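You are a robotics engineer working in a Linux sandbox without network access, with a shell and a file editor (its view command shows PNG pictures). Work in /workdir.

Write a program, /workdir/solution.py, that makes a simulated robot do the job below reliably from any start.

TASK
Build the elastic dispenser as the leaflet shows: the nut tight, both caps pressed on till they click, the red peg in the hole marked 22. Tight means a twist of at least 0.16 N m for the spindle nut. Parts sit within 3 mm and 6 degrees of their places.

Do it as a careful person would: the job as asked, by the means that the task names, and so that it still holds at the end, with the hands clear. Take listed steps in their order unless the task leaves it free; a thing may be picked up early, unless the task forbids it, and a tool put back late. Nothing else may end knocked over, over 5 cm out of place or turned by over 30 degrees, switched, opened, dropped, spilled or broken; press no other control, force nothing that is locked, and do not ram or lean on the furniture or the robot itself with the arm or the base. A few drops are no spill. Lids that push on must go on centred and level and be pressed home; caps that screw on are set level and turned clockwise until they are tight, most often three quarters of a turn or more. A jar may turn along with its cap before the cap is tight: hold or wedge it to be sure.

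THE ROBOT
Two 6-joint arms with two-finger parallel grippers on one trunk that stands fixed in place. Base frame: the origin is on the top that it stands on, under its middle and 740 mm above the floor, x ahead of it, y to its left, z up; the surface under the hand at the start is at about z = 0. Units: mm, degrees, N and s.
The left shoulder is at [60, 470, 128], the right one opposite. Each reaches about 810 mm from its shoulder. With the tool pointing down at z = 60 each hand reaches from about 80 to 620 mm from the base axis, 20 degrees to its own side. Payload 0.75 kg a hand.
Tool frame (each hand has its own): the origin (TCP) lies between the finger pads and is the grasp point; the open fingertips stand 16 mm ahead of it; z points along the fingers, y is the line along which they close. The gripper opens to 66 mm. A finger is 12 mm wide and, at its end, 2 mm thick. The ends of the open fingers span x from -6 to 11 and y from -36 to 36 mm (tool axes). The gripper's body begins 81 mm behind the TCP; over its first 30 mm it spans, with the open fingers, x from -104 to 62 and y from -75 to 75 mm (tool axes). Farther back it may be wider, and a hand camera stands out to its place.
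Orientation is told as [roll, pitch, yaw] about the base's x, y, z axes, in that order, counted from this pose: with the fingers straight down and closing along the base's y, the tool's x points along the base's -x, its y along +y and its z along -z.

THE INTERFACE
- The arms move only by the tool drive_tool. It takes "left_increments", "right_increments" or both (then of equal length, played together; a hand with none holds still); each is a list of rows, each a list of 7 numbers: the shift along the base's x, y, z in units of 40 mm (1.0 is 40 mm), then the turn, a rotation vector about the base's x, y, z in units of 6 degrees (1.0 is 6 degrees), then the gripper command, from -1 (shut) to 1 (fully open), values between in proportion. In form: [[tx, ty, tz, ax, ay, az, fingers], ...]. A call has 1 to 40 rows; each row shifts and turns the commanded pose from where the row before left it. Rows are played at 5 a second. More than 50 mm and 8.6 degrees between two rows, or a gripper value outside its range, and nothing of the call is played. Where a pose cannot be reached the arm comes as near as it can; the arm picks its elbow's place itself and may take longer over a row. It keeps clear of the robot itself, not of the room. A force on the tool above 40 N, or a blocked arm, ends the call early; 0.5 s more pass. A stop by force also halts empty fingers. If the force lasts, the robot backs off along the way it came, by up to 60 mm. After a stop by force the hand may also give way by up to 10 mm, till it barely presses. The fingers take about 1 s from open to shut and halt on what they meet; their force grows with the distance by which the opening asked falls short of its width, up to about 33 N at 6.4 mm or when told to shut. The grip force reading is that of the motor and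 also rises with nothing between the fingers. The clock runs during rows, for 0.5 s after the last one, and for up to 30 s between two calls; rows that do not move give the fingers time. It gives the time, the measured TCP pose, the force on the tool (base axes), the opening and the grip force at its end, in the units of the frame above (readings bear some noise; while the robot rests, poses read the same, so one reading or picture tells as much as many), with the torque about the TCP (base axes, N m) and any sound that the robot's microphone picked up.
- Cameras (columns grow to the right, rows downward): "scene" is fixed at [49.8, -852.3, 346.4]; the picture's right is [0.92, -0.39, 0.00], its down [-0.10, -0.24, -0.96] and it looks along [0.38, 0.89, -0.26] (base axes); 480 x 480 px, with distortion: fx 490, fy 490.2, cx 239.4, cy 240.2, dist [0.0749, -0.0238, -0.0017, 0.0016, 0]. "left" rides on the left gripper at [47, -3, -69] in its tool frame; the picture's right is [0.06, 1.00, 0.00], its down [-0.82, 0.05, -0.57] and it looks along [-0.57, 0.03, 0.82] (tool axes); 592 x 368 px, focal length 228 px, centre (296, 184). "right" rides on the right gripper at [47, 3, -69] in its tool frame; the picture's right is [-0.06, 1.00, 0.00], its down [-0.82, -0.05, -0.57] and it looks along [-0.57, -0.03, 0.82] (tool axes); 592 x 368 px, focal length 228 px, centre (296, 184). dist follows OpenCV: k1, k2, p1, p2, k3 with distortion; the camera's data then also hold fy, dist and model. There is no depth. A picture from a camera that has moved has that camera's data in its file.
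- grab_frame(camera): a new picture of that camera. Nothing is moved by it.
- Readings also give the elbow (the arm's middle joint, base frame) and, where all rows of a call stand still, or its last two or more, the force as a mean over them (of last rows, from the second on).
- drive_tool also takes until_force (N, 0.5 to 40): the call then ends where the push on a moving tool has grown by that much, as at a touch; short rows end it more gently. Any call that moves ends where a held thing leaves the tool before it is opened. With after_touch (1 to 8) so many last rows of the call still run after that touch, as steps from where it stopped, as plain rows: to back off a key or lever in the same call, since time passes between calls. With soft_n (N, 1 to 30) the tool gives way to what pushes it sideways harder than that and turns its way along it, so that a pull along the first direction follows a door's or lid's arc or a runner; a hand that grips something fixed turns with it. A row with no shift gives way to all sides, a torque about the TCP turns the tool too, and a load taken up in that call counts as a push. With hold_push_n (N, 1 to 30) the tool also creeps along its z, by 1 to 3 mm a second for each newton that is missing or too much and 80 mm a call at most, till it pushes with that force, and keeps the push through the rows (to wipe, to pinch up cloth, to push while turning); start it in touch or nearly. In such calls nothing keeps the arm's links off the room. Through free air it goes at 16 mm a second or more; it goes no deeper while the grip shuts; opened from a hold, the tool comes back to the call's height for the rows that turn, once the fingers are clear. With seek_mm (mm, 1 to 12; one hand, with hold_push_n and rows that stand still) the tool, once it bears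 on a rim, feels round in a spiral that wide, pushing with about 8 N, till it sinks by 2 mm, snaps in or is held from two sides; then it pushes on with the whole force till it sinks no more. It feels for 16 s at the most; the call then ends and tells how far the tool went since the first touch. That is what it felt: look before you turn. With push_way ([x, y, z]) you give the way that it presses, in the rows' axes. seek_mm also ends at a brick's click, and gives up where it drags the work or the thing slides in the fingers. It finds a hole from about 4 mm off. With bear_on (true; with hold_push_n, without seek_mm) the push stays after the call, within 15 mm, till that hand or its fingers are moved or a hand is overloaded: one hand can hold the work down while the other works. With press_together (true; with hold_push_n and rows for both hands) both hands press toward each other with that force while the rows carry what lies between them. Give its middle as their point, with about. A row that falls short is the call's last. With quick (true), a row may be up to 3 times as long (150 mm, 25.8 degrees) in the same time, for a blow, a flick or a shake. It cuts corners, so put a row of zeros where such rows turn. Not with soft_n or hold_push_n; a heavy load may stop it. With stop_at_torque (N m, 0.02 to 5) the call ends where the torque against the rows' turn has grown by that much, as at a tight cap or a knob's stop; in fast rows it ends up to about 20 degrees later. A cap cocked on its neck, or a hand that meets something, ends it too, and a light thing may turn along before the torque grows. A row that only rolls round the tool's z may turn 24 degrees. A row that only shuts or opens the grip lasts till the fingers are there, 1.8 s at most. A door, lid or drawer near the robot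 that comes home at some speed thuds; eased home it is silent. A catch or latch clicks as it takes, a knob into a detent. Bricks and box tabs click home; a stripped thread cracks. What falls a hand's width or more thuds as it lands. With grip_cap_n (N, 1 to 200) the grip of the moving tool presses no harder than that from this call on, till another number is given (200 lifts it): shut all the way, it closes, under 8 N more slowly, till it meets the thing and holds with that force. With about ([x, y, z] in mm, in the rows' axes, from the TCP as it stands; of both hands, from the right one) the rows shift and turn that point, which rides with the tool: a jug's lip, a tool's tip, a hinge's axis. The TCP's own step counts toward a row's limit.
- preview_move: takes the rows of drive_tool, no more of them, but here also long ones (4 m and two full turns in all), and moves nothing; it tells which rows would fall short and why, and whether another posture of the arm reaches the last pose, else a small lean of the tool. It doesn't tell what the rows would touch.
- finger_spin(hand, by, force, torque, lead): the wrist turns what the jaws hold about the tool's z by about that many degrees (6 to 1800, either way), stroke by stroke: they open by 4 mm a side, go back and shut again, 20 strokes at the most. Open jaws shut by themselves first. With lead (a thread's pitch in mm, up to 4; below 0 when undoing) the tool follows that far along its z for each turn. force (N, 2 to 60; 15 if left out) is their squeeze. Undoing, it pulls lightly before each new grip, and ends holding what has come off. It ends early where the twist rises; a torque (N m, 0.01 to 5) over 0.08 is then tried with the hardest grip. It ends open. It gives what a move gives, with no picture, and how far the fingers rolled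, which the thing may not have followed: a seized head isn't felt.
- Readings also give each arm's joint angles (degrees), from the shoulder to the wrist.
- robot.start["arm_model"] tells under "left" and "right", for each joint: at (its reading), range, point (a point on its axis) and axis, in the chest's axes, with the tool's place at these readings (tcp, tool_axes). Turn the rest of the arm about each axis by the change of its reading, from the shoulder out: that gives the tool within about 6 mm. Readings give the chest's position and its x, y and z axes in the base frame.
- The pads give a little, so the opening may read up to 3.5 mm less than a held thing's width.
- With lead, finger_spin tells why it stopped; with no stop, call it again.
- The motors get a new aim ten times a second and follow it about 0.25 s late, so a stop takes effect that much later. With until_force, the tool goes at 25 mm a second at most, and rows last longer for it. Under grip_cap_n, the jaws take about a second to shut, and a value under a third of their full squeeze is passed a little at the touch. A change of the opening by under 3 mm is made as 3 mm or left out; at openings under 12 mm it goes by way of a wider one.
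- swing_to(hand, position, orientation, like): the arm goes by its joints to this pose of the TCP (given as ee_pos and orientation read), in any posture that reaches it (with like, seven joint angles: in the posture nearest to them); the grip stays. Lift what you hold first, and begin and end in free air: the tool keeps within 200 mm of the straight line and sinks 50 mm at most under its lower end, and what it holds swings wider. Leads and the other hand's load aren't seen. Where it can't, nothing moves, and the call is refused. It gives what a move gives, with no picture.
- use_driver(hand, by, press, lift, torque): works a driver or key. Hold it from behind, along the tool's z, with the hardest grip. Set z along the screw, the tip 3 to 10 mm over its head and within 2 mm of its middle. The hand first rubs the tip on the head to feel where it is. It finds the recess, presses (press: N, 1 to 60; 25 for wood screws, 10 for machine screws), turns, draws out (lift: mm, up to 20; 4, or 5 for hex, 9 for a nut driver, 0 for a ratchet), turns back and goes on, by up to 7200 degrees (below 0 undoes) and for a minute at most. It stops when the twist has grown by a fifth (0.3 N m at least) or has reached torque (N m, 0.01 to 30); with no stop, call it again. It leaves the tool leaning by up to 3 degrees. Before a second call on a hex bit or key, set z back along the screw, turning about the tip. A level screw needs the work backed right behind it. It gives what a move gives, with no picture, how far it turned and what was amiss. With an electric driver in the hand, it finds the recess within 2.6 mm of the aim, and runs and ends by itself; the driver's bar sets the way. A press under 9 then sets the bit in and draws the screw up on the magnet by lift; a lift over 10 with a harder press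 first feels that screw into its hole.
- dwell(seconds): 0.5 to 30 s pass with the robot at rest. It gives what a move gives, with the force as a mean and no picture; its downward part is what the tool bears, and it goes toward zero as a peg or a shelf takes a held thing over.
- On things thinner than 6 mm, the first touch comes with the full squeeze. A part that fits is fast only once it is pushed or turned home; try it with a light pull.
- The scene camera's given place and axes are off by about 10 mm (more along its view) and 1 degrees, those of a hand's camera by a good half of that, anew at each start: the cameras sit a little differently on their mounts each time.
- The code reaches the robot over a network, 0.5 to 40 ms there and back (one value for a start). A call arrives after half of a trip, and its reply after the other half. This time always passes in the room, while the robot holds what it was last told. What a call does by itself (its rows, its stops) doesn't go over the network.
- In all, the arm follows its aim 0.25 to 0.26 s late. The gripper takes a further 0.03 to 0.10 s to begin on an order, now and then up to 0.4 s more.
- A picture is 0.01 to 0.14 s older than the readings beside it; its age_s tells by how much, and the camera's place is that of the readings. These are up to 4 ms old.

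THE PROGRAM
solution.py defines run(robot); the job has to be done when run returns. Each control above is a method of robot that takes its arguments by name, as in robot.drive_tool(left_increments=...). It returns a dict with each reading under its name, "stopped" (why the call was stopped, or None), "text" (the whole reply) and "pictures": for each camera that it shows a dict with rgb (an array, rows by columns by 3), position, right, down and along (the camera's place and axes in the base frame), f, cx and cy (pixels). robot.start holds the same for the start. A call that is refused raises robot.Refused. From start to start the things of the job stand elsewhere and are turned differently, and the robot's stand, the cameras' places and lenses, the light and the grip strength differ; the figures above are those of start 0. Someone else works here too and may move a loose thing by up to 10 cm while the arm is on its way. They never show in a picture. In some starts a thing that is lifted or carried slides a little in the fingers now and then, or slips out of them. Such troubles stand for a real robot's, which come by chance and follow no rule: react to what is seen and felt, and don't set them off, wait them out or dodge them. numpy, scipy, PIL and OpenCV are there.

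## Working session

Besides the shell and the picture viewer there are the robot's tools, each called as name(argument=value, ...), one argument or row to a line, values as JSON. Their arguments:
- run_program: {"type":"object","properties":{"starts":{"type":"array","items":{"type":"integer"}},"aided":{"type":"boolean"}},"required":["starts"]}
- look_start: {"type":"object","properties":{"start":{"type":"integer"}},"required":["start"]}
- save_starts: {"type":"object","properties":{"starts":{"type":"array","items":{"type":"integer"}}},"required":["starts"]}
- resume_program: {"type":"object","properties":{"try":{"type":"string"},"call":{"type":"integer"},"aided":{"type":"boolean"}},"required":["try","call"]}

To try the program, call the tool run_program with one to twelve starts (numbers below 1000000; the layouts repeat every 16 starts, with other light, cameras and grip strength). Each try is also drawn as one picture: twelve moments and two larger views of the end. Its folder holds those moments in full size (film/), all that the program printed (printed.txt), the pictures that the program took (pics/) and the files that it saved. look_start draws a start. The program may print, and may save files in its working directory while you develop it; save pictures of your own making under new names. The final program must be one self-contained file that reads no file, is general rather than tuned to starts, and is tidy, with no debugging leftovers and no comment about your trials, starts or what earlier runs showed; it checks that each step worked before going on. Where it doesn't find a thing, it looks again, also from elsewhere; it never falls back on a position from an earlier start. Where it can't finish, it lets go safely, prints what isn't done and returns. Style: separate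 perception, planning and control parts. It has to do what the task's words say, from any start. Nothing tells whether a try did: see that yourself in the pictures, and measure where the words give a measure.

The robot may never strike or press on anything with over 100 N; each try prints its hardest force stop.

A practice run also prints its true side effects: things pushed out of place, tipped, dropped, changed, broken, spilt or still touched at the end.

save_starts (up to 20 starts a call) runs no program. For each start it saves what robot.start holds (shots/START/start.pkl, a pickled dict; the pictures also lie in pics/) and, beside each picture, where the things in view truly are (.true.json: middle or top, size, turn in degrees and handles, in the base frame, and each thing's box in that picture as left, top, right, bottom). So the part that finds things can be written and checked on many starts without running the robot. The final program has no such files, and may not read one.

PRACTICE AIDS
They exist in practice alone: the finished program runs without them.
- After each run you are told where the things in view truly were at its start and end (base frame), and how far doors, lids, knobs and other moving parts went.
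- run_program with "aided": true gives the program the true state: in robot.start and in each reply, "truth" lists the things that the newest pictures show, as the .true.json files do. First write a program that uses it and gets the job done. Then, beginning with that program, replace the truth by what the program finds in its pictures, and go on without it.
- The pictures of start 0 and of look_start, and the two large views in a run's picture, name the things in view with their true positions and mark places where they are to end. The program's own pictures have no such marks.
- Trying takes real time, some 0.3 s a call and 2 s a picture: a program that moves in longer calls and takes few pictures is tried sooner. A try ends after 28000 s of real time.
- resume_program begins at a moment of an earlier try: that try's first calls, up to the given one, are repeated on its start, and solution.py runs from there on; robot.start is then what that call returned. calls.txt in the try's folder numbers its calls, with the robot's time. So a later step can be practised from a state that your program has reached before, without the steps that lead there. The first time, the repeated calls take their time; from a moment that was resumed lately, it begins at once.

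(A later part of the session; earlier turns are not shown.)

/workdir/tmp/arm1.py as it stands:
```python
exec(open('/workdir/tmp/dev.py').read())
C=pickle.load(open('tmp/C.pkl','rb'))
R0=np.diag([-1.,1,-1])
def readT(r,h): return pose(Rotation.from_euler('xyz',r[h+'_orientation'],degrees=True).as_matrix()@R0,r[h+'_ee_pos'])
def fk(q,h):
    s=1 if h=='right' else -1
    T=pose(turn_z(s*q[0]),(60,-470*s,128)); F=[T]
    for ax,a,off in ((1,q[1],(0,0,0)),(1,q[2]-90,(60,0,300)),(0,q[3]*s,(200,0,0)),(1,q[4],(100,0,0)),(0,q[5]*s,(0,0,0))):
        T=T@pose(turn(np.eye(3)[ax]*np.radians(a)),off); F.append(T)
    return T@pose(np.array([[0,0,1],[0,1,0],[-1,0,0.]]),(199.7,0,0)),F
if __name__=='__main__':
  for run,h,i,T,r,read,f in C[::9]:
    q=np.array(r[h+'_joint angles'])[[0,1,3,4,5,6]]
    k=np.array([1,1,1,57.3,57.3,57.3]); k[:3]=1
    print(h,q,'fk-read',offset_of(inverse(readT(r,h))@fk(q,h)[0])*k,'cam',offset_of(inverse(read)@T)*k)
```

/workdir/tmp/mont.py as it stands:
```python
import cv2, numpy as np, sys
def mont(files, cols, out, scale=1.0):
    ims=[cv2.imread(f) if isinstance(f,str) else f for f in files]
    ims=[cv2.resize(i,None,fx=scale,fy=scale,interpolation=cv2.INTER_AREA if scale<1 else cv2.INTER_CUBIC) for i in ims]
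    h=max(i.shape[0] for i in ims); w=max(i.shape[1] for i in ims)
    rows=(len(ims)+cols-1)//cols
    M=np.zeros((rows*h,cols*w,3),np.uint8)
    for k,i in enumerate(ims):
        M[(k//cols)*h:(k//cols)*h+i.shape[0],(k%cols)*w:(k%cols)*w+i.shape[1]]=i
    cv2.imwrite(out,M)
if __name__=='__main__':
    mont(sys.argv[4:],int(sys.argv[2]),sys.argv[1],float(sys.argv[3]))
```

View /workdir/tmp/m.png

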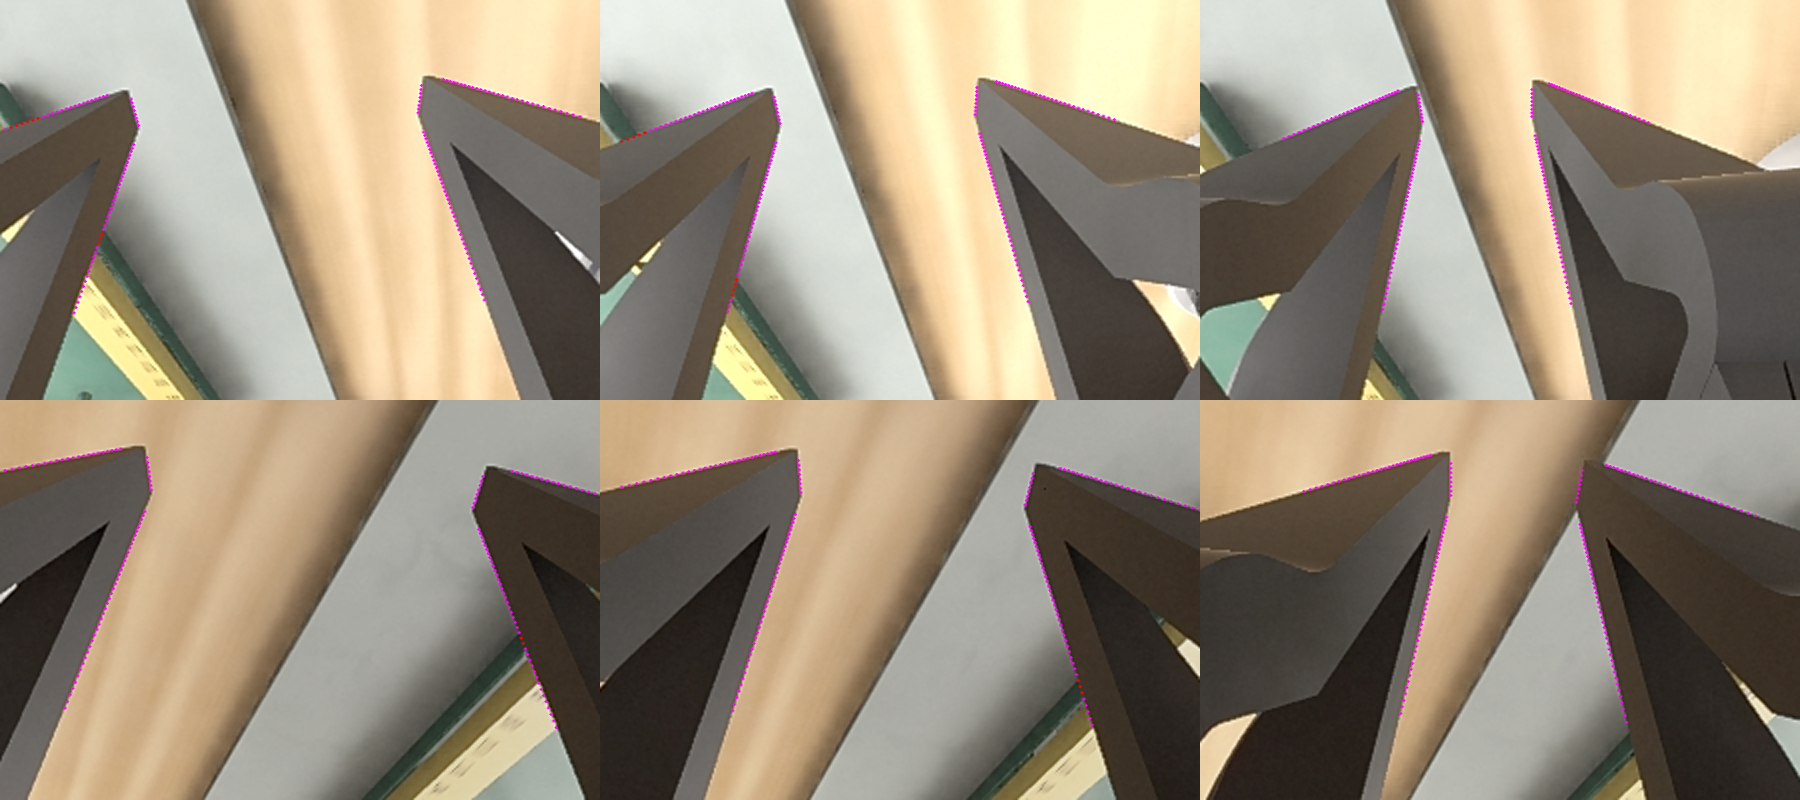

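```bash
cd /workdir; ls; ls src tmp runs; wc -l src/*; cat src/00_head.py src/10_geometry.py src/20_shapes.py src/21_kit.py
```

```text
pics
runs
shots
solution.py
src
start0
tmp
runs:
002_start0
003_start7
004_start0
005_start0
005_start6
006_start1
006_start7
007_start1

src:
00_head.py
10_geometry.py
20_shapes.py
21_kit.py
30_vision.py
40_kinematics.py

tmp:
C.pkl
V.pkl
V2.pkl
__pycache__
arm0.py
arm1.py
arm2.py
ba0.py
ba1.py
ba2.py
ba3.py
dev.py
fing0.py
fing1.py
m.png
m2.png
mont.py
o1
o2
   10 src/00_head.py
   83 src/10_geometry.py
  127 src/20_shapes.py
   18 src/21_kit.py
  154 src/30_vision.py
   51 src/40_kinematics.py
  443 total
"""Builds the elastic dispenser in the order of its leaflet."""

from collections import namedtuple

import cv2
import numpy as np
from scipy.ndimage import gaussian_filter1d
from scipy.optimize import least_squares
from scipy.spatial.transform import Rotation

# ----------------------------------------------------------------------------
# Geometry helpers (4 x 4 poses, mm and radians unless a name says degrees)
# ----------------------------------------------------------------------------

UP = np.array([0.0, 0.0, 1.0])


def unit(v):
    v = np.asarray(v, float)
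    return v / np.maximum(np.linalg.norm(v, axis=-1, keepdims=True), 1e-12)


def turn(rotvec):
    return cv2.Rodrigues(np.asarray(rotvec, float))[0]


def turn_of(R):
    return Rotation.from_matrix(R).as_rotvec()


def turn_z(degrees):
    return turn(UP * np.radians(degrees))


def turn_between(a, b):
    """The smallest rotation that takes direction a to direction b."""
    a, b = unit(a), unit(b)
    axis = np.cross(a, b)
    if np.linalg.norm(axis) < 1e-9:
        return np.eye(3) if a @ b > 0 else turn(np.pi * unit(np.cross(a, [0.6, 0.8, 0.1])))
    return turn(unit(axis) * np.arctan2(np.linalg.norm(axis), a @ b))


def pose(R=None, p=(0, 0, 0)):
    T = np.eye(4)
    if R is not None:
        T[:3, :3] = R
    T[:3, 3] = p
    return T


def inverse(T):
    return pose(T[:3, :3].T, -T[:3, :3].T @ T[:3, 3])


def apply(T, points):
    return np.asarray(points, float) @ T[:3, :3].T + T[:3, 3]


def shifted(T, offset):
    return pose(T[:3, :3], T[:3, 3] + offset)


def small(x):
    """The pose for a shift x[:3] and a rotation vector x[3:]."""
    return pose(turn(x[3:]), x[:3])


def offset_of(T):
    return np.r_[T[:3, 3], turn_of(T[:3, :3])]


def bearing(v):
    return np.degrees(np.arctan2(v[1], v[0]))


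def heading(degrees):
    return np.array([np.cos(np.radians(degrees)), np.sin(np.radians(degrees)), 0.0])


def wrap(degrees):
    return (degrees + 180.0) % 360.0 - 180.0


def angle_between(a, b):
    return np.degrees(np.arccos(np.clip(unit(a) @ unit(b), -1, 1)))


def gap(a, b):
    """The level distance between two points."""
    return float(np.hypot(a[0] - b[0], a[1] - b[1]))


# ----------------------------------------------------------------------------
# Shapes: the kit's parts as cylinders, boxes and holes, each in its own frame
# ----------------------------------------------------------------------------

class Solid:
    """What cylinders and boxes share: a colour class and a test for rays."""

    def blocks(self, points, eye, margin):
        """Which of the sight lines from the points to the eye pass through the solid."""
        near, far = self.span(points, eye - points, margin)
        return (np.maximum(near, 0.0) < np.minimum(far, 1.0))

    @staticmethod
    def slab(start, step, low, high):
        step = np.where(np.abs(step) < 1e-9, 1e-9, step)
        a, b = (low - start) / step, (high - start) / step
        return np.minimum(a, b), np.maximum(a, b)


def circle_edge(centre, radius):
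    angles = np.linspace(0, 2 * np.pi, int(np.clip(4 * round(radius), 24, 120)), endpoint=False)
    out = np.c_[np.cos(angles), np.sin(angles), 0 * angles]
    return centre + radius * out, np.cross(UP, out), out


def line_edge(a, b, out, step):
    count = max(2, int(round(np.linalg.norm(b - a)) / step))
    share = (np.arange(count)[:, None] + 1.0) / (count + 1)
    return a + share * (b - a), np.tile(unit(b - a), (count, 1)), np.tile(out, (count, 1))


class Cylinder(Solid):
    def __init__(self, radius, low, high, colour, at=(0, 0), rims="tb", sides=True):
        self.radius, self.low, self.high, self.colour = radius, low, high, colour
        self.at, self.rims, self.sides = np.array([at[0], at[1], 0.0]), rims, sides

    def span(self, start, step, margin):
        near, far = self.slab(start[:, 2], step[:, 2], self.low - margin, self.high + margin)
        p, d = (start - self.at)[:, :2], step[:, :2]
        a, b = np.maximum((d * d).sum(1), 1e-9), (p * d).sum(1)
        square = b * b - a * ((p * p).sum(1) - (self.radius + margin) ** 2)
        root = np.sqrt(np.maximum(square, 0))
        return np.maximum(near, (-b - root) / a), np.minimum(far, (-b + root) / a)

    def edges(self, eye):
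        for rim, height in (("t", self.high), ("b", self.low)):
            if rim in self.rims:
                yield circle_edge(self.at + UP * height, self.radius)
        distance = gap(eye, self.at)
        if self.sides and self.high - self.low > 3.5 and distance > 1.5 * self.radius:
            for side in (-1, 1):
                out = heading(bearing(eye - self.at) + side * np.degrees(np.arccos(self.radius / distance)))
                foot = self.at + self.radius * out
                yield line_edge(foot + UP * self.low, foot + UP * self.high, out, 1.5)


class Box(Solid):
    def __init__(self, low, high, colour, step=3.0, foot=True):
        self.low, self.high = np.array(low, float), np.array(high, float)
        self.colour, self.step, self.foot = colour, step, foot

    def span(self, start, step, margin):
        near, far = self.slab(start, step, self.low - margin, self.high + margin)
        return near.max(1), far.min(1)

    def edges(self, eye):
        (x0, y0, z0), (x1, y1, z1) = self.low, self.high
        corners = np.array([[x0, y0, 0], [x1, y0, 0], [x1, y1, 0], [x0, y1, 0]])
        for k in range(4):
            a, b = corners[k], corners[(k + 1) % 4]
            out = unit(np.cross(b - a, UP))
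            for height in (z1, z0)[:1 + self.foot]:
                yield line_edge(a + UP * height, b + UP * height, out, self.step)


class Hole:
    """The mouth of a bore; it faces up, or down where facing is -1."""

    def __init__(self, radius, height, at=(0, 0), facing=1, dark=True):
        self.radius, self.centre = radius, np.array([at[0], at[1], height], float)
        self.facing, self.dark = facing, dark


class Shape:
    """Solids and holes; of the colours named as rounded only the outlines count."""

    def __init__(self, solids, holes=(), rounded=()):
        self.solids, self.holes, self.rounded = list(solids), list(holes), rounded
        self.colours = sorted({solid.colour for solid in self.solids})

    def blocks(self, points, eye, margin, colour=None):
        hit = np.zeros(len(points), bool)
        for solid in self.solids:
            if colour in (None, solid.colour):
                hit |= solid.blocks(points, eye, margin)
        return hit

    def edges(self, eye):
        """Edge samples for an eye: points, tangents, outward ways, cues and which are in sight.

        The cue says what the picture has to show there: the solid's colour ending (an
        outline), a dark hole, or any step at all (a crease).
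        """
        rows = []
        for solid in self.solids:
            for points, tangents, out in solid.edges(eye):
                rows.append((points, tangents, out, np.full(len(points), solid.colour, object)))
        for hole in self.holes:
            if (eye[2] - hole.centre[2]) * hole.facing > 0:
                cue = "hole" if hole.dark else "crease"
                points, tangents, out = circle_edge(hole.centre, hole.radius)
                rows.append((points, tangents, out, np.full(len(points), cue, object)))
        points, tangents, out, cues = (np.concatenate(column) for column in zip(*rows))
        sight = unit(eye - points)
        seen = ~self.blocks(points + 0.3 * sight, eye, -0.02)
        across = unit(np.cross(tangents, sight))
        across *= np.sign((across * out).sum(1) + 1e-9)[:, None]
        for colour in self.colours:
            own = np.flatnonzero(cues == colour)
            beside = points[own] + 0.7 * across[own] - 400 * sight[own]
            inside = own[self.blocks(beside, eye, 0.0, colour)]
            cues[inside] = "crease"
            if colour in self.rounded:
                seen[inside] = False
        return points, tangents, across, cues, seen


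# The base's frame lies under its middle; u runs along the rule from 0 to 26, v away from it.
PLATE_TOP = 14.0
RULE_TOP = 28.0
SPINDLE = np.array([-90.0, 19.0, 0.0])
SPINDLE_TOP = 74.0
PINS = np.array([[45.0, 13.0, 0.0], [75.0, 35.0, 0.0], [105.0, 13.0, 0.0]])
PIN_TOP = 55.0
RULE_HOLES = {mark: np.array([10.0 * mark - 135.0, -52.0, 0.0]) for mark in (18, 20, 22, 24, 26)}

BASE = Shape(
    [Box((-154.6, -74.5, 0), (154.6, 74.5, 13.2), "green", foot=False),
     Box((-145.05, -70.1, PLATE_TOP), (145.05, -43.9, RULE_TOP), "yellow"),
     Cylinder(4.9, PLATE_TOP, 62, "steel", SPINDLE, rims="b"),
     Cylinder(3.7, 62, SPINDLE_TOP, "steel", SPINDLE, rims="", sides=False)]
    + [Cylinder(2.84, PLATE_TOP, PIN_TOP - 2, "steel", pin, rims="b") for pin in PINS],
    [Hole(4.12, RULE_TOP, at) for at in RULE_HOLES.values()], rounded=("green",))
```

```bash
cd /workdir; cat src/30_vision.py src/40_kinematics.py; cat tmp/dev.py tmp/arm2.py | head -150
```

```text
# ----------------------------------------------------------------------------
# Perception: colours, edges and the fit of a shape to pictures
# ----------------------------------------------------------------------------

GAMMA = 2.2


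def ramp(value, low, high):
    return np.clip((value - low) / (high - low), 0.0, 1.0)


def colour_share(rgb, colour):
    """How far (0 to 1) colours belong to a class."""
    r, g, b = np.moveaxis(np.log(np.asarray(rgb) + 12.0), -1, 0)
    if colour == "yellow":
        return ramp(g - b, 0.2, 0.5) * ramp(r - g, -0.2, -0.03) * ramp(r - g, 0.32, 0.22)
    if colour == "green":
        return ramp(g - (r + b) / 2, 0.1, 0.24) * ramp(g - r, 0.05, 0.2)
    raise KeyError(colour)


class View:
    """One picture with the pose of its camera (x right, y down, z ahead)."""

    def __init__(self, picture, camera):
        self.rgb = np.asarray(picture["rgb"], np.float32)
        self.light = (self.rgb / 255) ** GAMMA
        self.focal = float(picture["f"])
        self.centre = np.array([picture["cx"], picture["cy"]], float) - 0.5
        self.camera = camera
        self.free = np.zeros(self.rgb.shape[:2], np.uint8)
        self.free[4:-4, 4:-4] = 1

    def pixels_of(self, local):
        return local[..., :2] / np.maximum(local[..., 2:], 1.0) * self.focal + self.centre

    def project(self, points):
        return self.pixels_of(apply(inverse(self.camera), points))

    def ray(self, pixel):
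        return self.camera[:3, :3] @ np.r_[(np.asarray(pixel) - self.centre) / self.focal, 1.0]

    def on_level(self, pixel, height):
        """Where the pixel's ray meets a level plane."""
        ray = self.ray(pixel)
        return self.camera[:3, 3] + ray * (height - self.camera[2, 3]) / min(ray[2], -1e-3)

    def shows(self, pixels):
        height, width = self.free.shape
        u, v = np.clip(np.round(np.atleast_2d(pixels)), 0, [width - 1, height - 1]).astype(int).T
        return self.free[v, u] > 0

    @staticmethod
    def sample(image, pixels):
        pixels = np.asarray(pixels, np.float32)
        return cv2.remap(image, pixels[..., 0], pixels[..., 1], cv2.INTER_LINEAR,
                         borderMode=cv2.BORDER_REPLICATE)

    def find_edges(self, pixels, normals, cues, reach):
        """Searches along the normals; gives each edge's distance (px) and a trust from 0 to 1."""
        steps = np.arange(-np.ceil(reach) - 3, np.ceil(reach) + 3.01, 0.5)
        line = pixels[:, None] + steps[None, :, None] * normals[:, None]
        aside = 0.8 * normals[:, None, ::-1] * [1, -1]
        light = sum(self.sample(self.light, line + k * aside) for k in (-1, 0, 1)) / 3
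        light = gaussian_filter1d(light, 1.0, axis=1, mode="nearest")
        slope = np.linalg.norm(np.gradient(light, 0.5, axis=1), axis=2)
        profile = 255 * light ** (1 / GAMMA)
        contrast = np.linalg.norm(np.gradient(profile, 0.5, axis=1), axis=2) / (profile.mean(2) + 40)
        inner, outer = np.roll(profile, 3, axis=1), np.roll(profile, -3, axis=1)
        gate = np.full(slope.shape, 0.6)
        lighter = np.log((outer.sum(2) + 30) / (inner.sum(2) + 30))
        for cue in set(cues) - {"crease"}:
            own = cues == cue
            if cue in ("hole", "steel", "black"):
                gate[own] = ramp(lighter[own], 0.03, 0.3)
            elif cue in ("white", "bare"):
                gate[own] = 1.0
            else:
                gate[own] = ramp(colour_share(inner[own], cue) - colour_share(outer[own], cue), 0.05, 0.5)
        trust = gate * ramp(contrast, 0.02, 0.12)
        trust *= (slope >= np.roll(slope, 1, axis=1)) & (slope > np.roll(slope, -1, axis=1))
        trust *= np.abs(steps) <= reach + 0.25
        merit = trust * np.sqrt(contrast) * np.exp(-0.8 * (steps / reach) ** 2)
        rows, best = np.arange(len(pixels)), np.clip(merit.argmax(1), 1, len(steps) - 2)
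        before, peak, after = (slope[rows, best + k] for k in (-1, 0, 1))
        fine = 0.25 * (before - after) / np.minimum(before - 2 * peak + after, -1e-6)
        return steps[best] + np.clip(fine, -0.25, 0.25), trust[rows, best]

    def edge_matches(self, shape, place, others, reach):
        """The shape's edge samples in sight, with where the picture has them."""
        to_camera = inverse(self.camera) @ place
        points, tangents, across, cues, seen = shape.edges(inverse(to_camera)[:3, 3])
        local = apply(to_camera, points)
        pixels = self.pixels_of(local)
        seen &= (local[:, 2] > 15) & self.shows(pixels)
        for other, other_place in others:
            to_other = inverse(other_place)
            seen &= ~other.blocks(apply(to_other @ place, points) + 3.0 * unit(
                apply(to_other, self.camera[:3, 3]) - apply(to_other @ place, points)),
                apply(to_other, self.camera[:3, 3]), 1.0)
        index = np.flatnonzero(seen)
        if len(index) == 0:
            return None
        pixels, local = pixels[index], local[index]
        along = unit(self.pixels_of(local + 0.1 * tangents[index] @ to_camera[:3, :3].T) - pixels)
        outward = self.pixels_of(local + 0.1 * across[index] @ to_camera[:3, :3].T) - pixels
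        normals = along[:, ::-1] * [1, -1]
        normals *= np.sign((normals * outward).sum(1))[:, None]
        distance, trust = self.find_edges(pixels, normals, cues[index], reach)
        return Matches(index, points[index], pixels + distance[:, None] * normals, normals, trust, cues[index])


Matches = namedtuple("Matches", "index points pixels normals trust cues")
Fit = namedtuple("Fit", "place support count spread weight")


def fit_shape(shape, views, guess, doubt, reaches=(6, 3, 2, 1.5), others=(), pivot=None, start=None):
    """Moves a shape from its guessed place until its edges lie on those of the pictures.

    doubt gives the guess's standard deviations (3 in mm, 3 in degrees) in the frame pivot.
    The result tells the share of the edges that were found, their number, the remaining
    deviations (mm and radians) and the weight matrix of what the pictures alone say.
    """
    pivot = guess if pivot is None else pivot
    in_pivot = inverse(pivot) @ guess
    prior = np.diag(1 / np.r_[doubt[:3], np.radians(doubt[3:])] ** 2)
    moved = np.eye(4) if start is None else inverse(pivot) @ start @ inverse(in_pivot)
    found, total, weight = 0.0, 0, np.zeros((6, 6))
    for reach in reaches:
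        matched = [(view, view.edge_matches(shape, pivot @ moved @ in_pivot, others, reach)) for view in views]
        for scale in (0.6, 0.4, 0.3, 0.3):
            weight, pull, found, total = np.zeros((6, 6)), np.zeros(6), 0.0, 0
            for view, match in matched:
                if match is None:
                    continue
                to_camera = inverse(view.camera) @ pivot
                points = apply(moved @ in_pivot, match.points)
                local = apply(to_camera, points)
                error = ((view.pixels_of(local) - match.pixels) * match.normals).sum(1)
                depth = np.maximum(local[:, 2:], 1.0)
                slope = np.c_[match.normals, -(match.normals * local[:, :2]).sum(1) / depth[:, 0]]
                slope = (slope * view.focal / depth) @ to_camera[:3, :3]
                jacobian = np.c_[slope, np.cross(points - moved[:3, 3], slope)]
                share = match.trust / (1 + (error / (scale * reach)) ** 2) / max(1.0, reach / 2) ** 2
                weight += (jacobian.T * share) @ jacobian
                pull += jacobian.T @ (share * error)
                found += ((match.trust > 0.15) & (np.abs(error) < 1.0)).sum()
                total += len(error)
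            step = -np.linalg.solve(weight + prior, pull + prior @ offset_of(moved))
            moved = pose(turn(step[3:]) @ moved[:3, :3], moved[:3, 3] + step[:3])
    spread = np.sqrt(np.diag(np.linalg.inv(weight + prior)))
    return Fit(pivot @ moved @ in_pivot, found / max(total, 1), int(found), spread, weight)


# ----------------------------------------------------------------------------
# Kinematics of one arm (joint angles in degrees, shoulder to wrist)
# ----------------------------------------------------------------------------

UPPER_ARM = np.array([60.0, 0.0, 300.0])
FOREARM = 300.0
WRIST_TO_TOOL = 199.7
TOOL_DOWN = np.diag([-1.0, 1.0, -1.0])
TOOL_IN_WRIST = np.array([[0.0, 0.0, 1.0], [0.0, 1.0, 0.0], [-1.0, 0.0, 0.0]])


def tool_turn(yaw, tilt=0.0):
    """The tool pointing down and leaning its fingers by tilt toward the bearing yaw."""
    return turn_z(yaw) @ turn([0, -np.radians(tilt), 0]) @ TOOL_DOWN


class Kinematics:
    def __init__(self, side):
        self.sign = 1.0 if side == "right" else -1.0
        self.shoulder = np.array([60.0, -470.0 * self.sign, 128.0])

    def forward(self, joints):
        swing, shoulder, elbow, roll, pitch, spin = np.radians(joints)
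        upper = turn([0, 0, self.sign * swing]) @ turn([0, shoulder, 0])
        fore = upper @ turn([0, elbow - np.pi / 2, 0])
        hand = fore @ turn([self.sign * roll, 0, 0]) @ turn([0, pitch, 0]) @ turn([self.sign * spin, 0, 0])
        point = self.shoulder + upper @ UPPER_ARM + FOREARM * fore[:, 0] + WRIST_TO_TOOL * hand[:, 0]
        return pose(hand @ TOOL_IN_WRIST, point)

    def wrist(self, tool):
        return tool[:3, 3] - WRIST_TO_TOOL * tool[:3, 2] - self.shoulder

    def stretch(self, tool):
        """The distance from the shoulder to the wrist."""
        return float(np.linalg.norm(self.wrist(tool)))

    def backward(self, tool):
        """The joint angles with the elbow up and the wrist bent down."""
        wrist, upper = self.wrist(tool), np.linalg.norm(UPPER_ARM)
        span = min(np.linalg.norm(wrist), upper + FOREARM - 0.5)
        crook = np.arctan2(UPPER_ARM[0], UPPER_ARM[2])
        bend = np.arccos((span ** 2 - upper ** 2 - FOREARM ** 2) / (2 * upper * FOREARM))
        lean = np.arctan2(np.hypot(*wrist[:2]), wrist[2])
        shoulder = lean - np.arctan2(FOREARM * np.sin(bend), upper + FOREARM * np.cos(bend)) - crook
        swing, elbow = np.arctan2(wrist[1], wrist[0]), bend + crook
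        fore = turn([0, 0, swing]) @ turn([0, shoulder + elbow - np.pi / 2, 0])
        M = fore.T @ tool[:3, :3] @ TOOL_IN_WRIST.T
        roll, pitch, spin = np.arctan2(M[1, 0], -M[2, 0]), np.arccos(np.clip(M[0, 0], -1, 1)), np.arctan2(M[0, 1], M[0, 2])
        return np.degrees([self.sign * swing, shoulder, elbow, self.sign * roll, pitch, self.sign * spin])


import glob,pickle,sys,json,os,time
sys.path.insert(0,'/workdir/tmp')
from mont import mont
for _f in sorted(glob.glob('/workdir/src/*.py')): exec(compile(open(_f).read(),_f,'exec'))
np.set_printoptions(precision=2,suppress=True,linewidth=170)
def camT(p): 
    U,_,V=np.linalg.svd(np.c_[p['right'],p['down'],p['along']]); return pose(U@V,p['position'])
def draw(view,items,scale=2,crop=None,gam=0.7):
    im=(255*(view.rgb[:,:,::-1]/255.)**gam).astype(np.uint8); im=im.copy(); im[view.free==0]//=2
    x0,y0=0,0
    if crop: x0,y0,w,h=[int(v) for v in crop]; x0=int(np.clip(x0,0,592-w)); y0=int(np.clip(y0,0,368-h)); im=im[y0:y0+h,x0:x0+w]
    im=cv2.resize(im,None,fx=scale,fy=scale,interpolation=cv2.INTER_CUBIC)
    for k,(sh,T) in enumerate(items):
        m=view.edge_matches(sh,T,[o for j,o in enumerate(items) if j!=k],1.5)
        if m is None: continue
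        px=view.project(apply(T,m.points)); ok=(m.trust>0.15)&(np.linalg.norm(px-m.pixels,axis=1)<1)
        for q,o in zip(px,ok): cv2.circle(im,tuple(np.round(((q-[x0,y0]+.5)*scale-.5)*16).astype(int)),14,(255,0,255) if o else (0,0,255),-1,cv2.LINE_AA,4)
    return im
__name__='x'
exec(open('/workdir/tmp/arm1.py').read())
def cam0(h):
    s=1 if h=='left' else -1
    al=unit([-0.574,0.0345*s,0.818]); ri=np.array([0.06*s,0.998,0]); ri=unit(ri-al*(al@ri))
    return pose(np.c_[ri,np.cross(al,ri),al],[47,-3*s,-68.5])
def ik(T,q,h):
    return least_squares(lambda q:offset_of(inverse(T)@fk(q,h)[0])*[1,1,1,200,200,200],q).x
def grav(q,h):
    T,F=fk(q,h); s=1 if h=='right' else -1
    ax=[F[0][:3,2]*s,F[1][:3,1],F[2][:3,1],F[3][:3,0]*s,F[4][:3,1],F[5][:3,0]*s]
    M=[(1,.8,apply(F[1],[10,0,200])),(2,.35,apply(F[2],[110,0,0])),(3,.4,apply(F[3],[50,0,0])),(4,.12,apply(F[4],[45,0,0])),(5,.65,apply(T,[-10,0,-115]))]
    return np.array([sum(ax[j]@np.cross(c-F[j][:3,3],[0,0,-9.81*m]) for k,m,c in M if k>=j) for j in range(6)])/1000
D={}
for run,h,i,T,r,read,f in C:
    q=np.array(r[h+'_joint angles'])[[0,1,3,4,5,6]]; Tr=readT(r,h); Tr[:3,:3]=read[:3,:3]@cam0(h)[:3,:3].T
    q2=ik(readT(r,h),q,h); qc=ik(pose(r['cmd'][1]@R0,r['cmd'][0]),q,h)
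    D.setdefault((run,h),[]).append((q2,qc-q2,grav(q2,h),T,f[4],q))
for (run,h),d in D.items():
    print(run,h)
    if run=='005_start0': print('q2-q',np.std([x[0]-x[5] for x in d],0)); print(np.array([np.r_[x[1],x[2]] for x in d[:14]]))
    for mode in range(4):
        def res(x):
            o=[]
            for q,e,g,T,W,q0 in d:
                qq=q+x[:6]+(mode>0)*x[18:24]*g+(mode>1)*x[24:30]*np.tanh(g/.1)+(mode>2)*x[30:36]*np.tanh((e-em)/.1)
                P=small(x[12:18]*[1,1,1,.0175,.0175,.0175])@fk(qq,h)[0]@cam0(h)@small(x[6:12]*[1,1,1,.0175,.0175,.0175])
                o+=list(offset_of(inverse(T)@P)*[1,1,1,57.3*4,57.3*4,57.3*4])
            return np.r_[o,x/np.r_[[3]*6,[4]*3,[.6]*3,.5,.5,.1,.02,.02,.3,[2]*18]*.5]
        em=np.median([x[1] for x in d],0)
        s=least_squares(res,np.zeros(36),loss='soft_l1'); e=s.fun[:-36].reshape(-1,6)/[1,1,1,4,4,4]
        print(mode,'rms',e.std(0),end=' ')
        print('off',s.x[:6],'mnt',s.x[6:12]) 
        if mode: print('     ',s.x[18:24],s.x[24:30],s.x[30:36])
```

```bash
cd /workdir; cat tmp/arm1.py tmp/fing1.py tmp/ba2.py tmp/mont.py; cat solution.py; ls shots/0 shots/0/pics; cat shots/0/pics/000_right.true.json | head -60
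```

```text
exec(open('/workdir/tmp/dev.py').read())
C=pickle.load(open('tmp/C.pkl','rb'))
R0=np.diag([-1.,1,-1])
def readT(r,h): return pose(Rotation.from_euler('xyz',r[h+'_orientation'],degrees=True).as_matrix()@R0,r[h+'_ee_pos'])
def fk(q,h):
    s=1 if h=='right' else -1
    T=pose(turn_z(s*q[0]),(60,-470*s,128)); F=[T]
    for ax,a,off in ((1,q[1],(0,0,0)),(1,q[2]-90,(60,0,300)),(0,q[3]*s,(200,0,0)),(1,q[4],(100,0,0)),(0,q[5]*s,(0,0,0))):
        T=T@pose(turn(np.eye(3)[ax]*np.radians(a)),off); F.append(T)
    return T@pose(np.array([[0,0,1],[0,1,0],[-1,0,0.]]),(199.7,0,0)),F
if __name__=='__main__':
  for run,h,i,T,r,read,f in C[::9]:
    q=np.array(r[h+'_joint angles'])[[0,1,3,4,5,6]]
    k=np.array([1,1,1,57.3,57.3,57.3]); k[:3]=1
    print(h,q,'fk-read',offset_of(inverse(readT(r,h))@fk(q,h)[0])*k,'cam',offset_of(inverse(read)@T)*k)
__name__='x'
src=open('/workdir/tmp/arm2.py').read()
exec(src[:src.index("D={}")])
K=Kinematics('left'); q=np.array([50,20,70,15,80,-40.]); print(K.backward(K.forward(q)), offset_of(inverse(fk(q,'left')[0])@K.forward(q)))
D={};M={}
for run,h,i,T,r,read,f in C: D.setdefault((run,h),[]).append((Kinematics(h).backward(readT(r,h)),T))
sc=np.array([1,1,1,.01745,.01745,.01745])
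for run in ('005_start0','005_start6'):
    def res(x):
        o=[]
        for j,h in enumerate(('left','right')):
            y=x[12*j:]; K=Kinematics(h)
            for q,T in D[run,h]:
                P=small(x[24:]*sc)@K.forward(q+y[:6])@cam0(h)@small(y[6:12]*sc)
                o+=list(offset_of(inverse(T@pose(None,(0,0,170)))@P@pose(None,(0,0,170)))*[1,1,1,57.3*3,57.3*3,57.3*3])
        return np.r_[o,x/np.r_[([3]*6+[4]*3+[.6]*3)*2,.5,.5,.1,.02,.02,.3]*.4]
    s=least_squares(res,np.zeros(30),loss='soft_l1'); print(s.x)
    for j,h in enumerate(('left','right')): M[run,h]=cam0(h)@small(s.x[12*j+6:][:6]*sc)
V=[]
for run in ('005_start0','005_start6'):
    L=pickle.load(open(f'runs/{run}/log.pkl','rb'))
    for i in (0,1,2,33,34,35):
        h,r,p=L[i]; V.append((View(p,M[run,h].copy()),r[h+'_width'],(run,h)))
class Fing:
    def __init__(s,x,w): s.x=x; s.w=w
    def edges(s,eye):
        a,b,g,k,a2=s.x.reshape(-1,3); rows=[]
        for side in(-1,1):
            f=lambda p:np.array([p[0],side*(s.w/2+p[1]),p[2]])
            for p,q,o,n in((a,b,(0,-side,1),8),(b,g,(-1,-side,0),40),(a2,k,(1,side,0),30)):
                t=np.linspace(.1,.9,n)[:,None]; rows.append((f(p)*(1-t)+f(q)*t,np.tile(unit(f(q)-f(p)),(n,1)),np.tile(unit(o),(n,1))))
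        P,T,O=(np.concatenate(c) for c in zip(*rows)); return P,T,O,np.full(len(P),'black',object),np.ones(len(P),bool)
x=np.array([7.5,0,17,-1,0,16,-13,4.5,-30,14,12,-20,7.5,1,17.]); x0=x.copy(); keys=list(M); dm=np.zeros((4,6))
for reach in (12,8,5,3,2,1.5):
    for v,w,k in V: v.camera=M[k]@small(dm[keys.index(k)]*sc)
    ms=[v.edge_matches(Fing(x,w),np.eye(4),[],reach) for v,w,k in V]
    def res(z):
        o=[]
        for (v,w,k),m in zip(V,ms):
            v.camera=M[k]@small(z[15:].reshape(4,6)[keys.index(k)]*sc)
            o+=list(((v.project(Fing(z[:15],w).edges(0)[0][m.index])-m.pixels)*m.normals).sum(1)*m.trust)
        return np.r_[o,(z[:15]-x0)*.05,(z[[8,11]]-x0[[8,11]])*10,(z[14]-z[2])*10,(z[15:].reshape(4,6)/[.4,.4,.4,.15,.15,.3]).ravel()]
    s=least_squares(res,np.r_[x,dm.ravel()],loss='cauchy',f_scale=reach/3); x=s.x[:15]; dm=s.x[15:].reshape(4,6)
print(x.reshape(-1,3),dm,np.median(abs(s.fun)))
mont([draw(v,[(Fing(x,w),np.eye(4))],2,(150,100,300,200)) for v,w,k in V[:6]],3,'tmp/m.png')
__name__='x'
exec(open('/workdir/tmp/ba1.py').read())
V=[]
for a,b,c,d,e,f,g in pickle.load(open('tmp/V2.pkl','rb')):
    v=View.__new__(View); v.__dict__=d; V.append((a,b,c,v,e,f,g))
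P['Bv']=34; P['ph']=12
def ba(V,P,shape,free,reaches,intr=True):
  cams=sorted({x[:2] for x in V}); n=len(free)
  for reach in reaches:
    H=np.zeros((n+4*len(cams),)*2); g=np.zeros(len(H)); keep=[]; E=[]
    shs=[shape(dict(P,**{k:P[k]+1e-5})) for k in free]; sh=shape(P)
    for run,h,i,v,TB,*_ in V:
        m=v.edge_matches(sh,TB,[],reach); toc=inverse(v.camera)@TB; eye=inverse(toc)[:3,3]
        pr=lambda pts,T=toc:(v.pixels_of(apply(T,pts))*m.normals).sum(1)
        p0=pr(m.points); e=p0-(m.pixels*m.normals).sum(1)
        J=np.zeros((len(e),len(H)))
        for k,s in enumerate(shs):
            eye_pts=np.concatenate([x[0] for so in s.solids for x in so.edges(eye)]+[circle_edge(ho.centre,ho.radius)[0] for ho in s.holes])
            J[:,k]=(pr(eye_pts[m.index])-p0)/1e-5
        loc=apply(toc,m.points); xy=loc[:,:2]/loc[:,2:]; c=n+4*cams.index((run,h))
        J[:,c]=(xy*m.normals).sum(1); J[:,c+1:c+3]=m.normals; J[:,c+3]=J[:,c]*(xy**2).sum(1)*v.focal
        K=np.stack([(pr(m.points,small(np.eye(6)[k]*1e-5)@toc)-p0)/1e-5 for k in range(6)],1)
        w=m.trust/(1+(e/(0.3*reach))**2)*np.where(m.cues=='crease',0.3,1)
        A=np.linalg.inv((K.T*w)@K); B=(K.T*w)@J; b=K.T@(w*e)
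        H+=(J.T*w)@J-B.T@A@B; g+=J.T@(w*e)-B.T@A@b; keep.append((A,B,b,toc)); E.append(np.c_[e,w])
    D=np.r_[np.full(n,1e-2),np.tile([1e9,1e9,1e9,1e14],len(cams))]
    if intr and reach==reaches[-1]:
        D2=D.copy(); D2[n:]=1e-3; s=-np.linalg.solve(H+np.diag(D2),g); print('intr',np.round(s[n:].reshape(-1,4)*[1,1,1,100],2).tolist())
    s=-np.linalg.solve(H+np.diag(D),g)
    for k,d in zip(free,s): P[k]+=d
    for (A,B,b,toc),x in zip(keep,V): x[3].camera=x[4]@inverse(small(-A@(b+B@s))@toc)
    E=np.concatenate(E); print(reach,'rms',np.sqrt((E[:,0]**2*E[:,1]).sum()/E[:,1].sum()).round(3))
  print({k:round(float(x),2) for k,x in P.items()})
import cv2, numpy as np, sys
def mont(files, cols, out, scale=1.0):
    ims=[cv2.imread(f) if isinstance(f,str) else f for f in files]
    ims=[cv2.resize(i,None,fx=scale,fy=scale,interpolation=cv2.INTER_AREA if scale<1 else cv2.INTER_CUBIC) for i in ims]
    h=max(i.shape[0] for i in ims); w=max(i.shape[1] for i in ims)
    rows=(len(ims)+cols-1)//cols
    M=np.zeros((rows*h,cols*w,3),np.uint8)
    for k,i in enumerate(ims):
        M[(k//cols)*h:(k//cols)*h+i.shape[0],(k%cols)*w:(k%cols)*w+i.shape[1]]=i
    cv2.imwrite(out,M)
if __name__=='__main__':
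    mont(sys.argv[4:],int(sys.argv[2]),sys.argv[1],float(sys.argv[3]))
import sys
__name__0=__name__
import os; _cwd=os.getcwd(); os.chdir('/workdir')
G={'__name__':'x'}; exec(open('/workdir/tmp/arm1.py').read(),G); os.chdir(_cwd)
globals().update({k:v for k,v in G.items() if not k.startswith('__')})
def ik(T,q,h):
    return least_squares(lambda q:offset_of(inverse(T)@fk(q,h)[0])*[1,1,1,200,200,200],q).x
def run(robot):
    st=robot.start; LOG=[]
    cmd={h:readT(st,h) for h in('left','right')}
    def goq(h,q,still=1,n=None):
        T=fk(q,h)[0]; d=T[:3,3]-cmd[h][:3,3]; w=np.degrees(turn_of(T[:3,:3]@cmd[h][:3,:3].T))
        n=n or int(max(np.linalg.norm(d)/30,np.linalg.norm(w)/6))+1
        r=robot.drive_tool(**{h+'_increments':[list(d/n/40)+list(w/n/6)+[1]]*n+[[0]*6+[1]]*still})
        cmd[h]=T; qm=ik(readT(r,h),q,h); LOG.append((h,np.array(q),qm,r[h+'_contact_force'],r[h+'_wrist_torque']))
    h='right'; q0=np.array([50,25,65,0,80,0.]); sg=np.array([1,1,-1,1,1,1]); goq(h,q0)
    for n,still in ((1,0),(1,3),(6,1)):
        for k in range(4):
            goq(h,q0-3*sg,0); goq(h,q0,still,n)
            r=robot.dwell(seconds=0.5); LOG.append((h,q0,ik(readT(r,h),q0,h),r[h+'_contact_force'],r[h+'_wrist_torque']))
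    for k in range(12): goq(h,q0+0.15*(k+1)*sg,0)
    pickle.dump(LOG,open('log.pkl','wb'))
shots/0:
pics
start.pkl

shots/0/pics:
000_left.json
000_left.png
000_left.true.json
000_right.json
000_right.png
000_right.true.json
000_scene.json
000_scene.png
000_scene.true.json
{"time_s": 0.0, "things": [{"name": "dispenser base", "centre": [354.0, 21.0, 49.0], "size": [310.0, 150.0, 74.0], "yaw": -90.0, "tilt": 0, "foot_top_z": [12.0, 86.0], "box": [257, 0, 579, 142]}, {"name": "brake washer", "centre": [494.0, 156.0, 23.0], "size": [38.0, 38.0, 6.0], "yaw": -90.0, "tilt": 0, "foot_top_z": [20.0, 26.0]}, {"name": "reel turntable", "centre": [203.0, 261.0, 33.0], "size": [104.0, 104.0, 41.0], "yaw": 77.0, "tilt": 0, "foot_top_z": [12.0, 53.0]}, {"name": "elastic roll", "centre": [498.0, 324.0, 29.0], "size": [94.0, 94.0, 34.0], "yaw": -114.0, "tilt": 0, "foot_top_z": [12.0, 46.0], "box": [521, 153, 592, 183]}, {"name": "reel cover", "centre": [456.0, -335.0, 22.0], "size": [104.0, 104.0, 20.0], "yaw": 14.0, "tilt": 0, "foot_top_z": [12.0, 32.0], "box": [94, 116, 171, 173]}, {"name": "guide roller", "centre": [486.0, -175.0, 24.0], "size": [21.0, 21.0, 24.0], "yaw": -4.0, "tilt": 0, "foot_top_z": [12.0, 36.0], "box": [234, 161, 251, 182]}, {"name": "guide roller", "centre": [426.0, 208.0, 24.0], "size": [21.0, 21.0, 24.0], "yaw": -87.0, "tilt": 0, "foot_top_z": [12.0, 36.0], "box": [499, 130, 531, 152]}, {"name": "guide roller", "centre": [478.0, -132.0, 24.0], "size": [21.0, 21.0, 24.0], "yaw": -94.0, "tilt": 0, "foot_top_z": [12.0, 36.0], "box": [262, 157, 278, 178]}, {"name": "bridge plate", "centre": [255.0, -233.0, 27.0], "size": [86.0, 44.0, 5.0], "yaw": -90.0, "tilt": 0, "foot_top_z": [24.0, 29.0]}, {"name": "length peg", "centre": [529.0, 70.0, 30.0], "size": [14.0, 14.0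, 36.0], "yaw": -141.0, "tilt": 0, "foot_top_z": [12.0, 48.0]}, {"name": "spindle nut", "centre": [378.0, -206.0, 20.0], "size": [42.0, 42.0, 16.0], "yaw": -179.0, "tilt": 0, "foot_top_z": [12.0, 28.0], "box": [188, 81, 224, 118]}, {"name": "pin cap", "centre": [312.0, -338.0, 21.0], "size": [15.0, 15.0, 17.0], "yaw": 111.0, "tilt": 0, "foot_top_z": [12.0, 29.0], "box": [56, 26, 83, 45]}, {"name": "pin cap", "centre": [320.0, -242.0, 21.0], "size": [15.0, 15.0, 17.0], "yaw": -32.0, "tilt": 0, "foot_top_z": [12.0, 29.0], "box": [152, 37, 172, 55]}, {"name": "dispenser kit board", "centre": [479.0, 21.0, 14.0], "size": [720.0, 580.0, 27.0], "yaw": -90.0, "tilt": 0, "foot_top_z": [0.0, 27.0], "box": [57, 0, 592, 268]}, {"name": "red scrunchie", "centre": [360.0, 464.0, 14.0], "corners": [[386.0, 451.0, 13.0], [376.0, 486.0, 13.0], [334.0, 477.0, 14.0], [347.0, 439.0, 13.0]], "top_z": 26.0, "own_corners": [[337.0, 480.0, 14.0], [340.0, 444.0, 13.0], [384.0, 446.0, 13.0], [383.0, 480.0, 14.0]], "lies_open": 0.71}, {"name": "dispenser leaflet", "centre": [662.0, 20.0, 145.0], "size": [420.0, 193.0, 265.0], "yaw": -90.0, "tilt": 0, "foot_top_z": [12.0, 277.0], "box": [225, 204, 497, 368]}]}
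```

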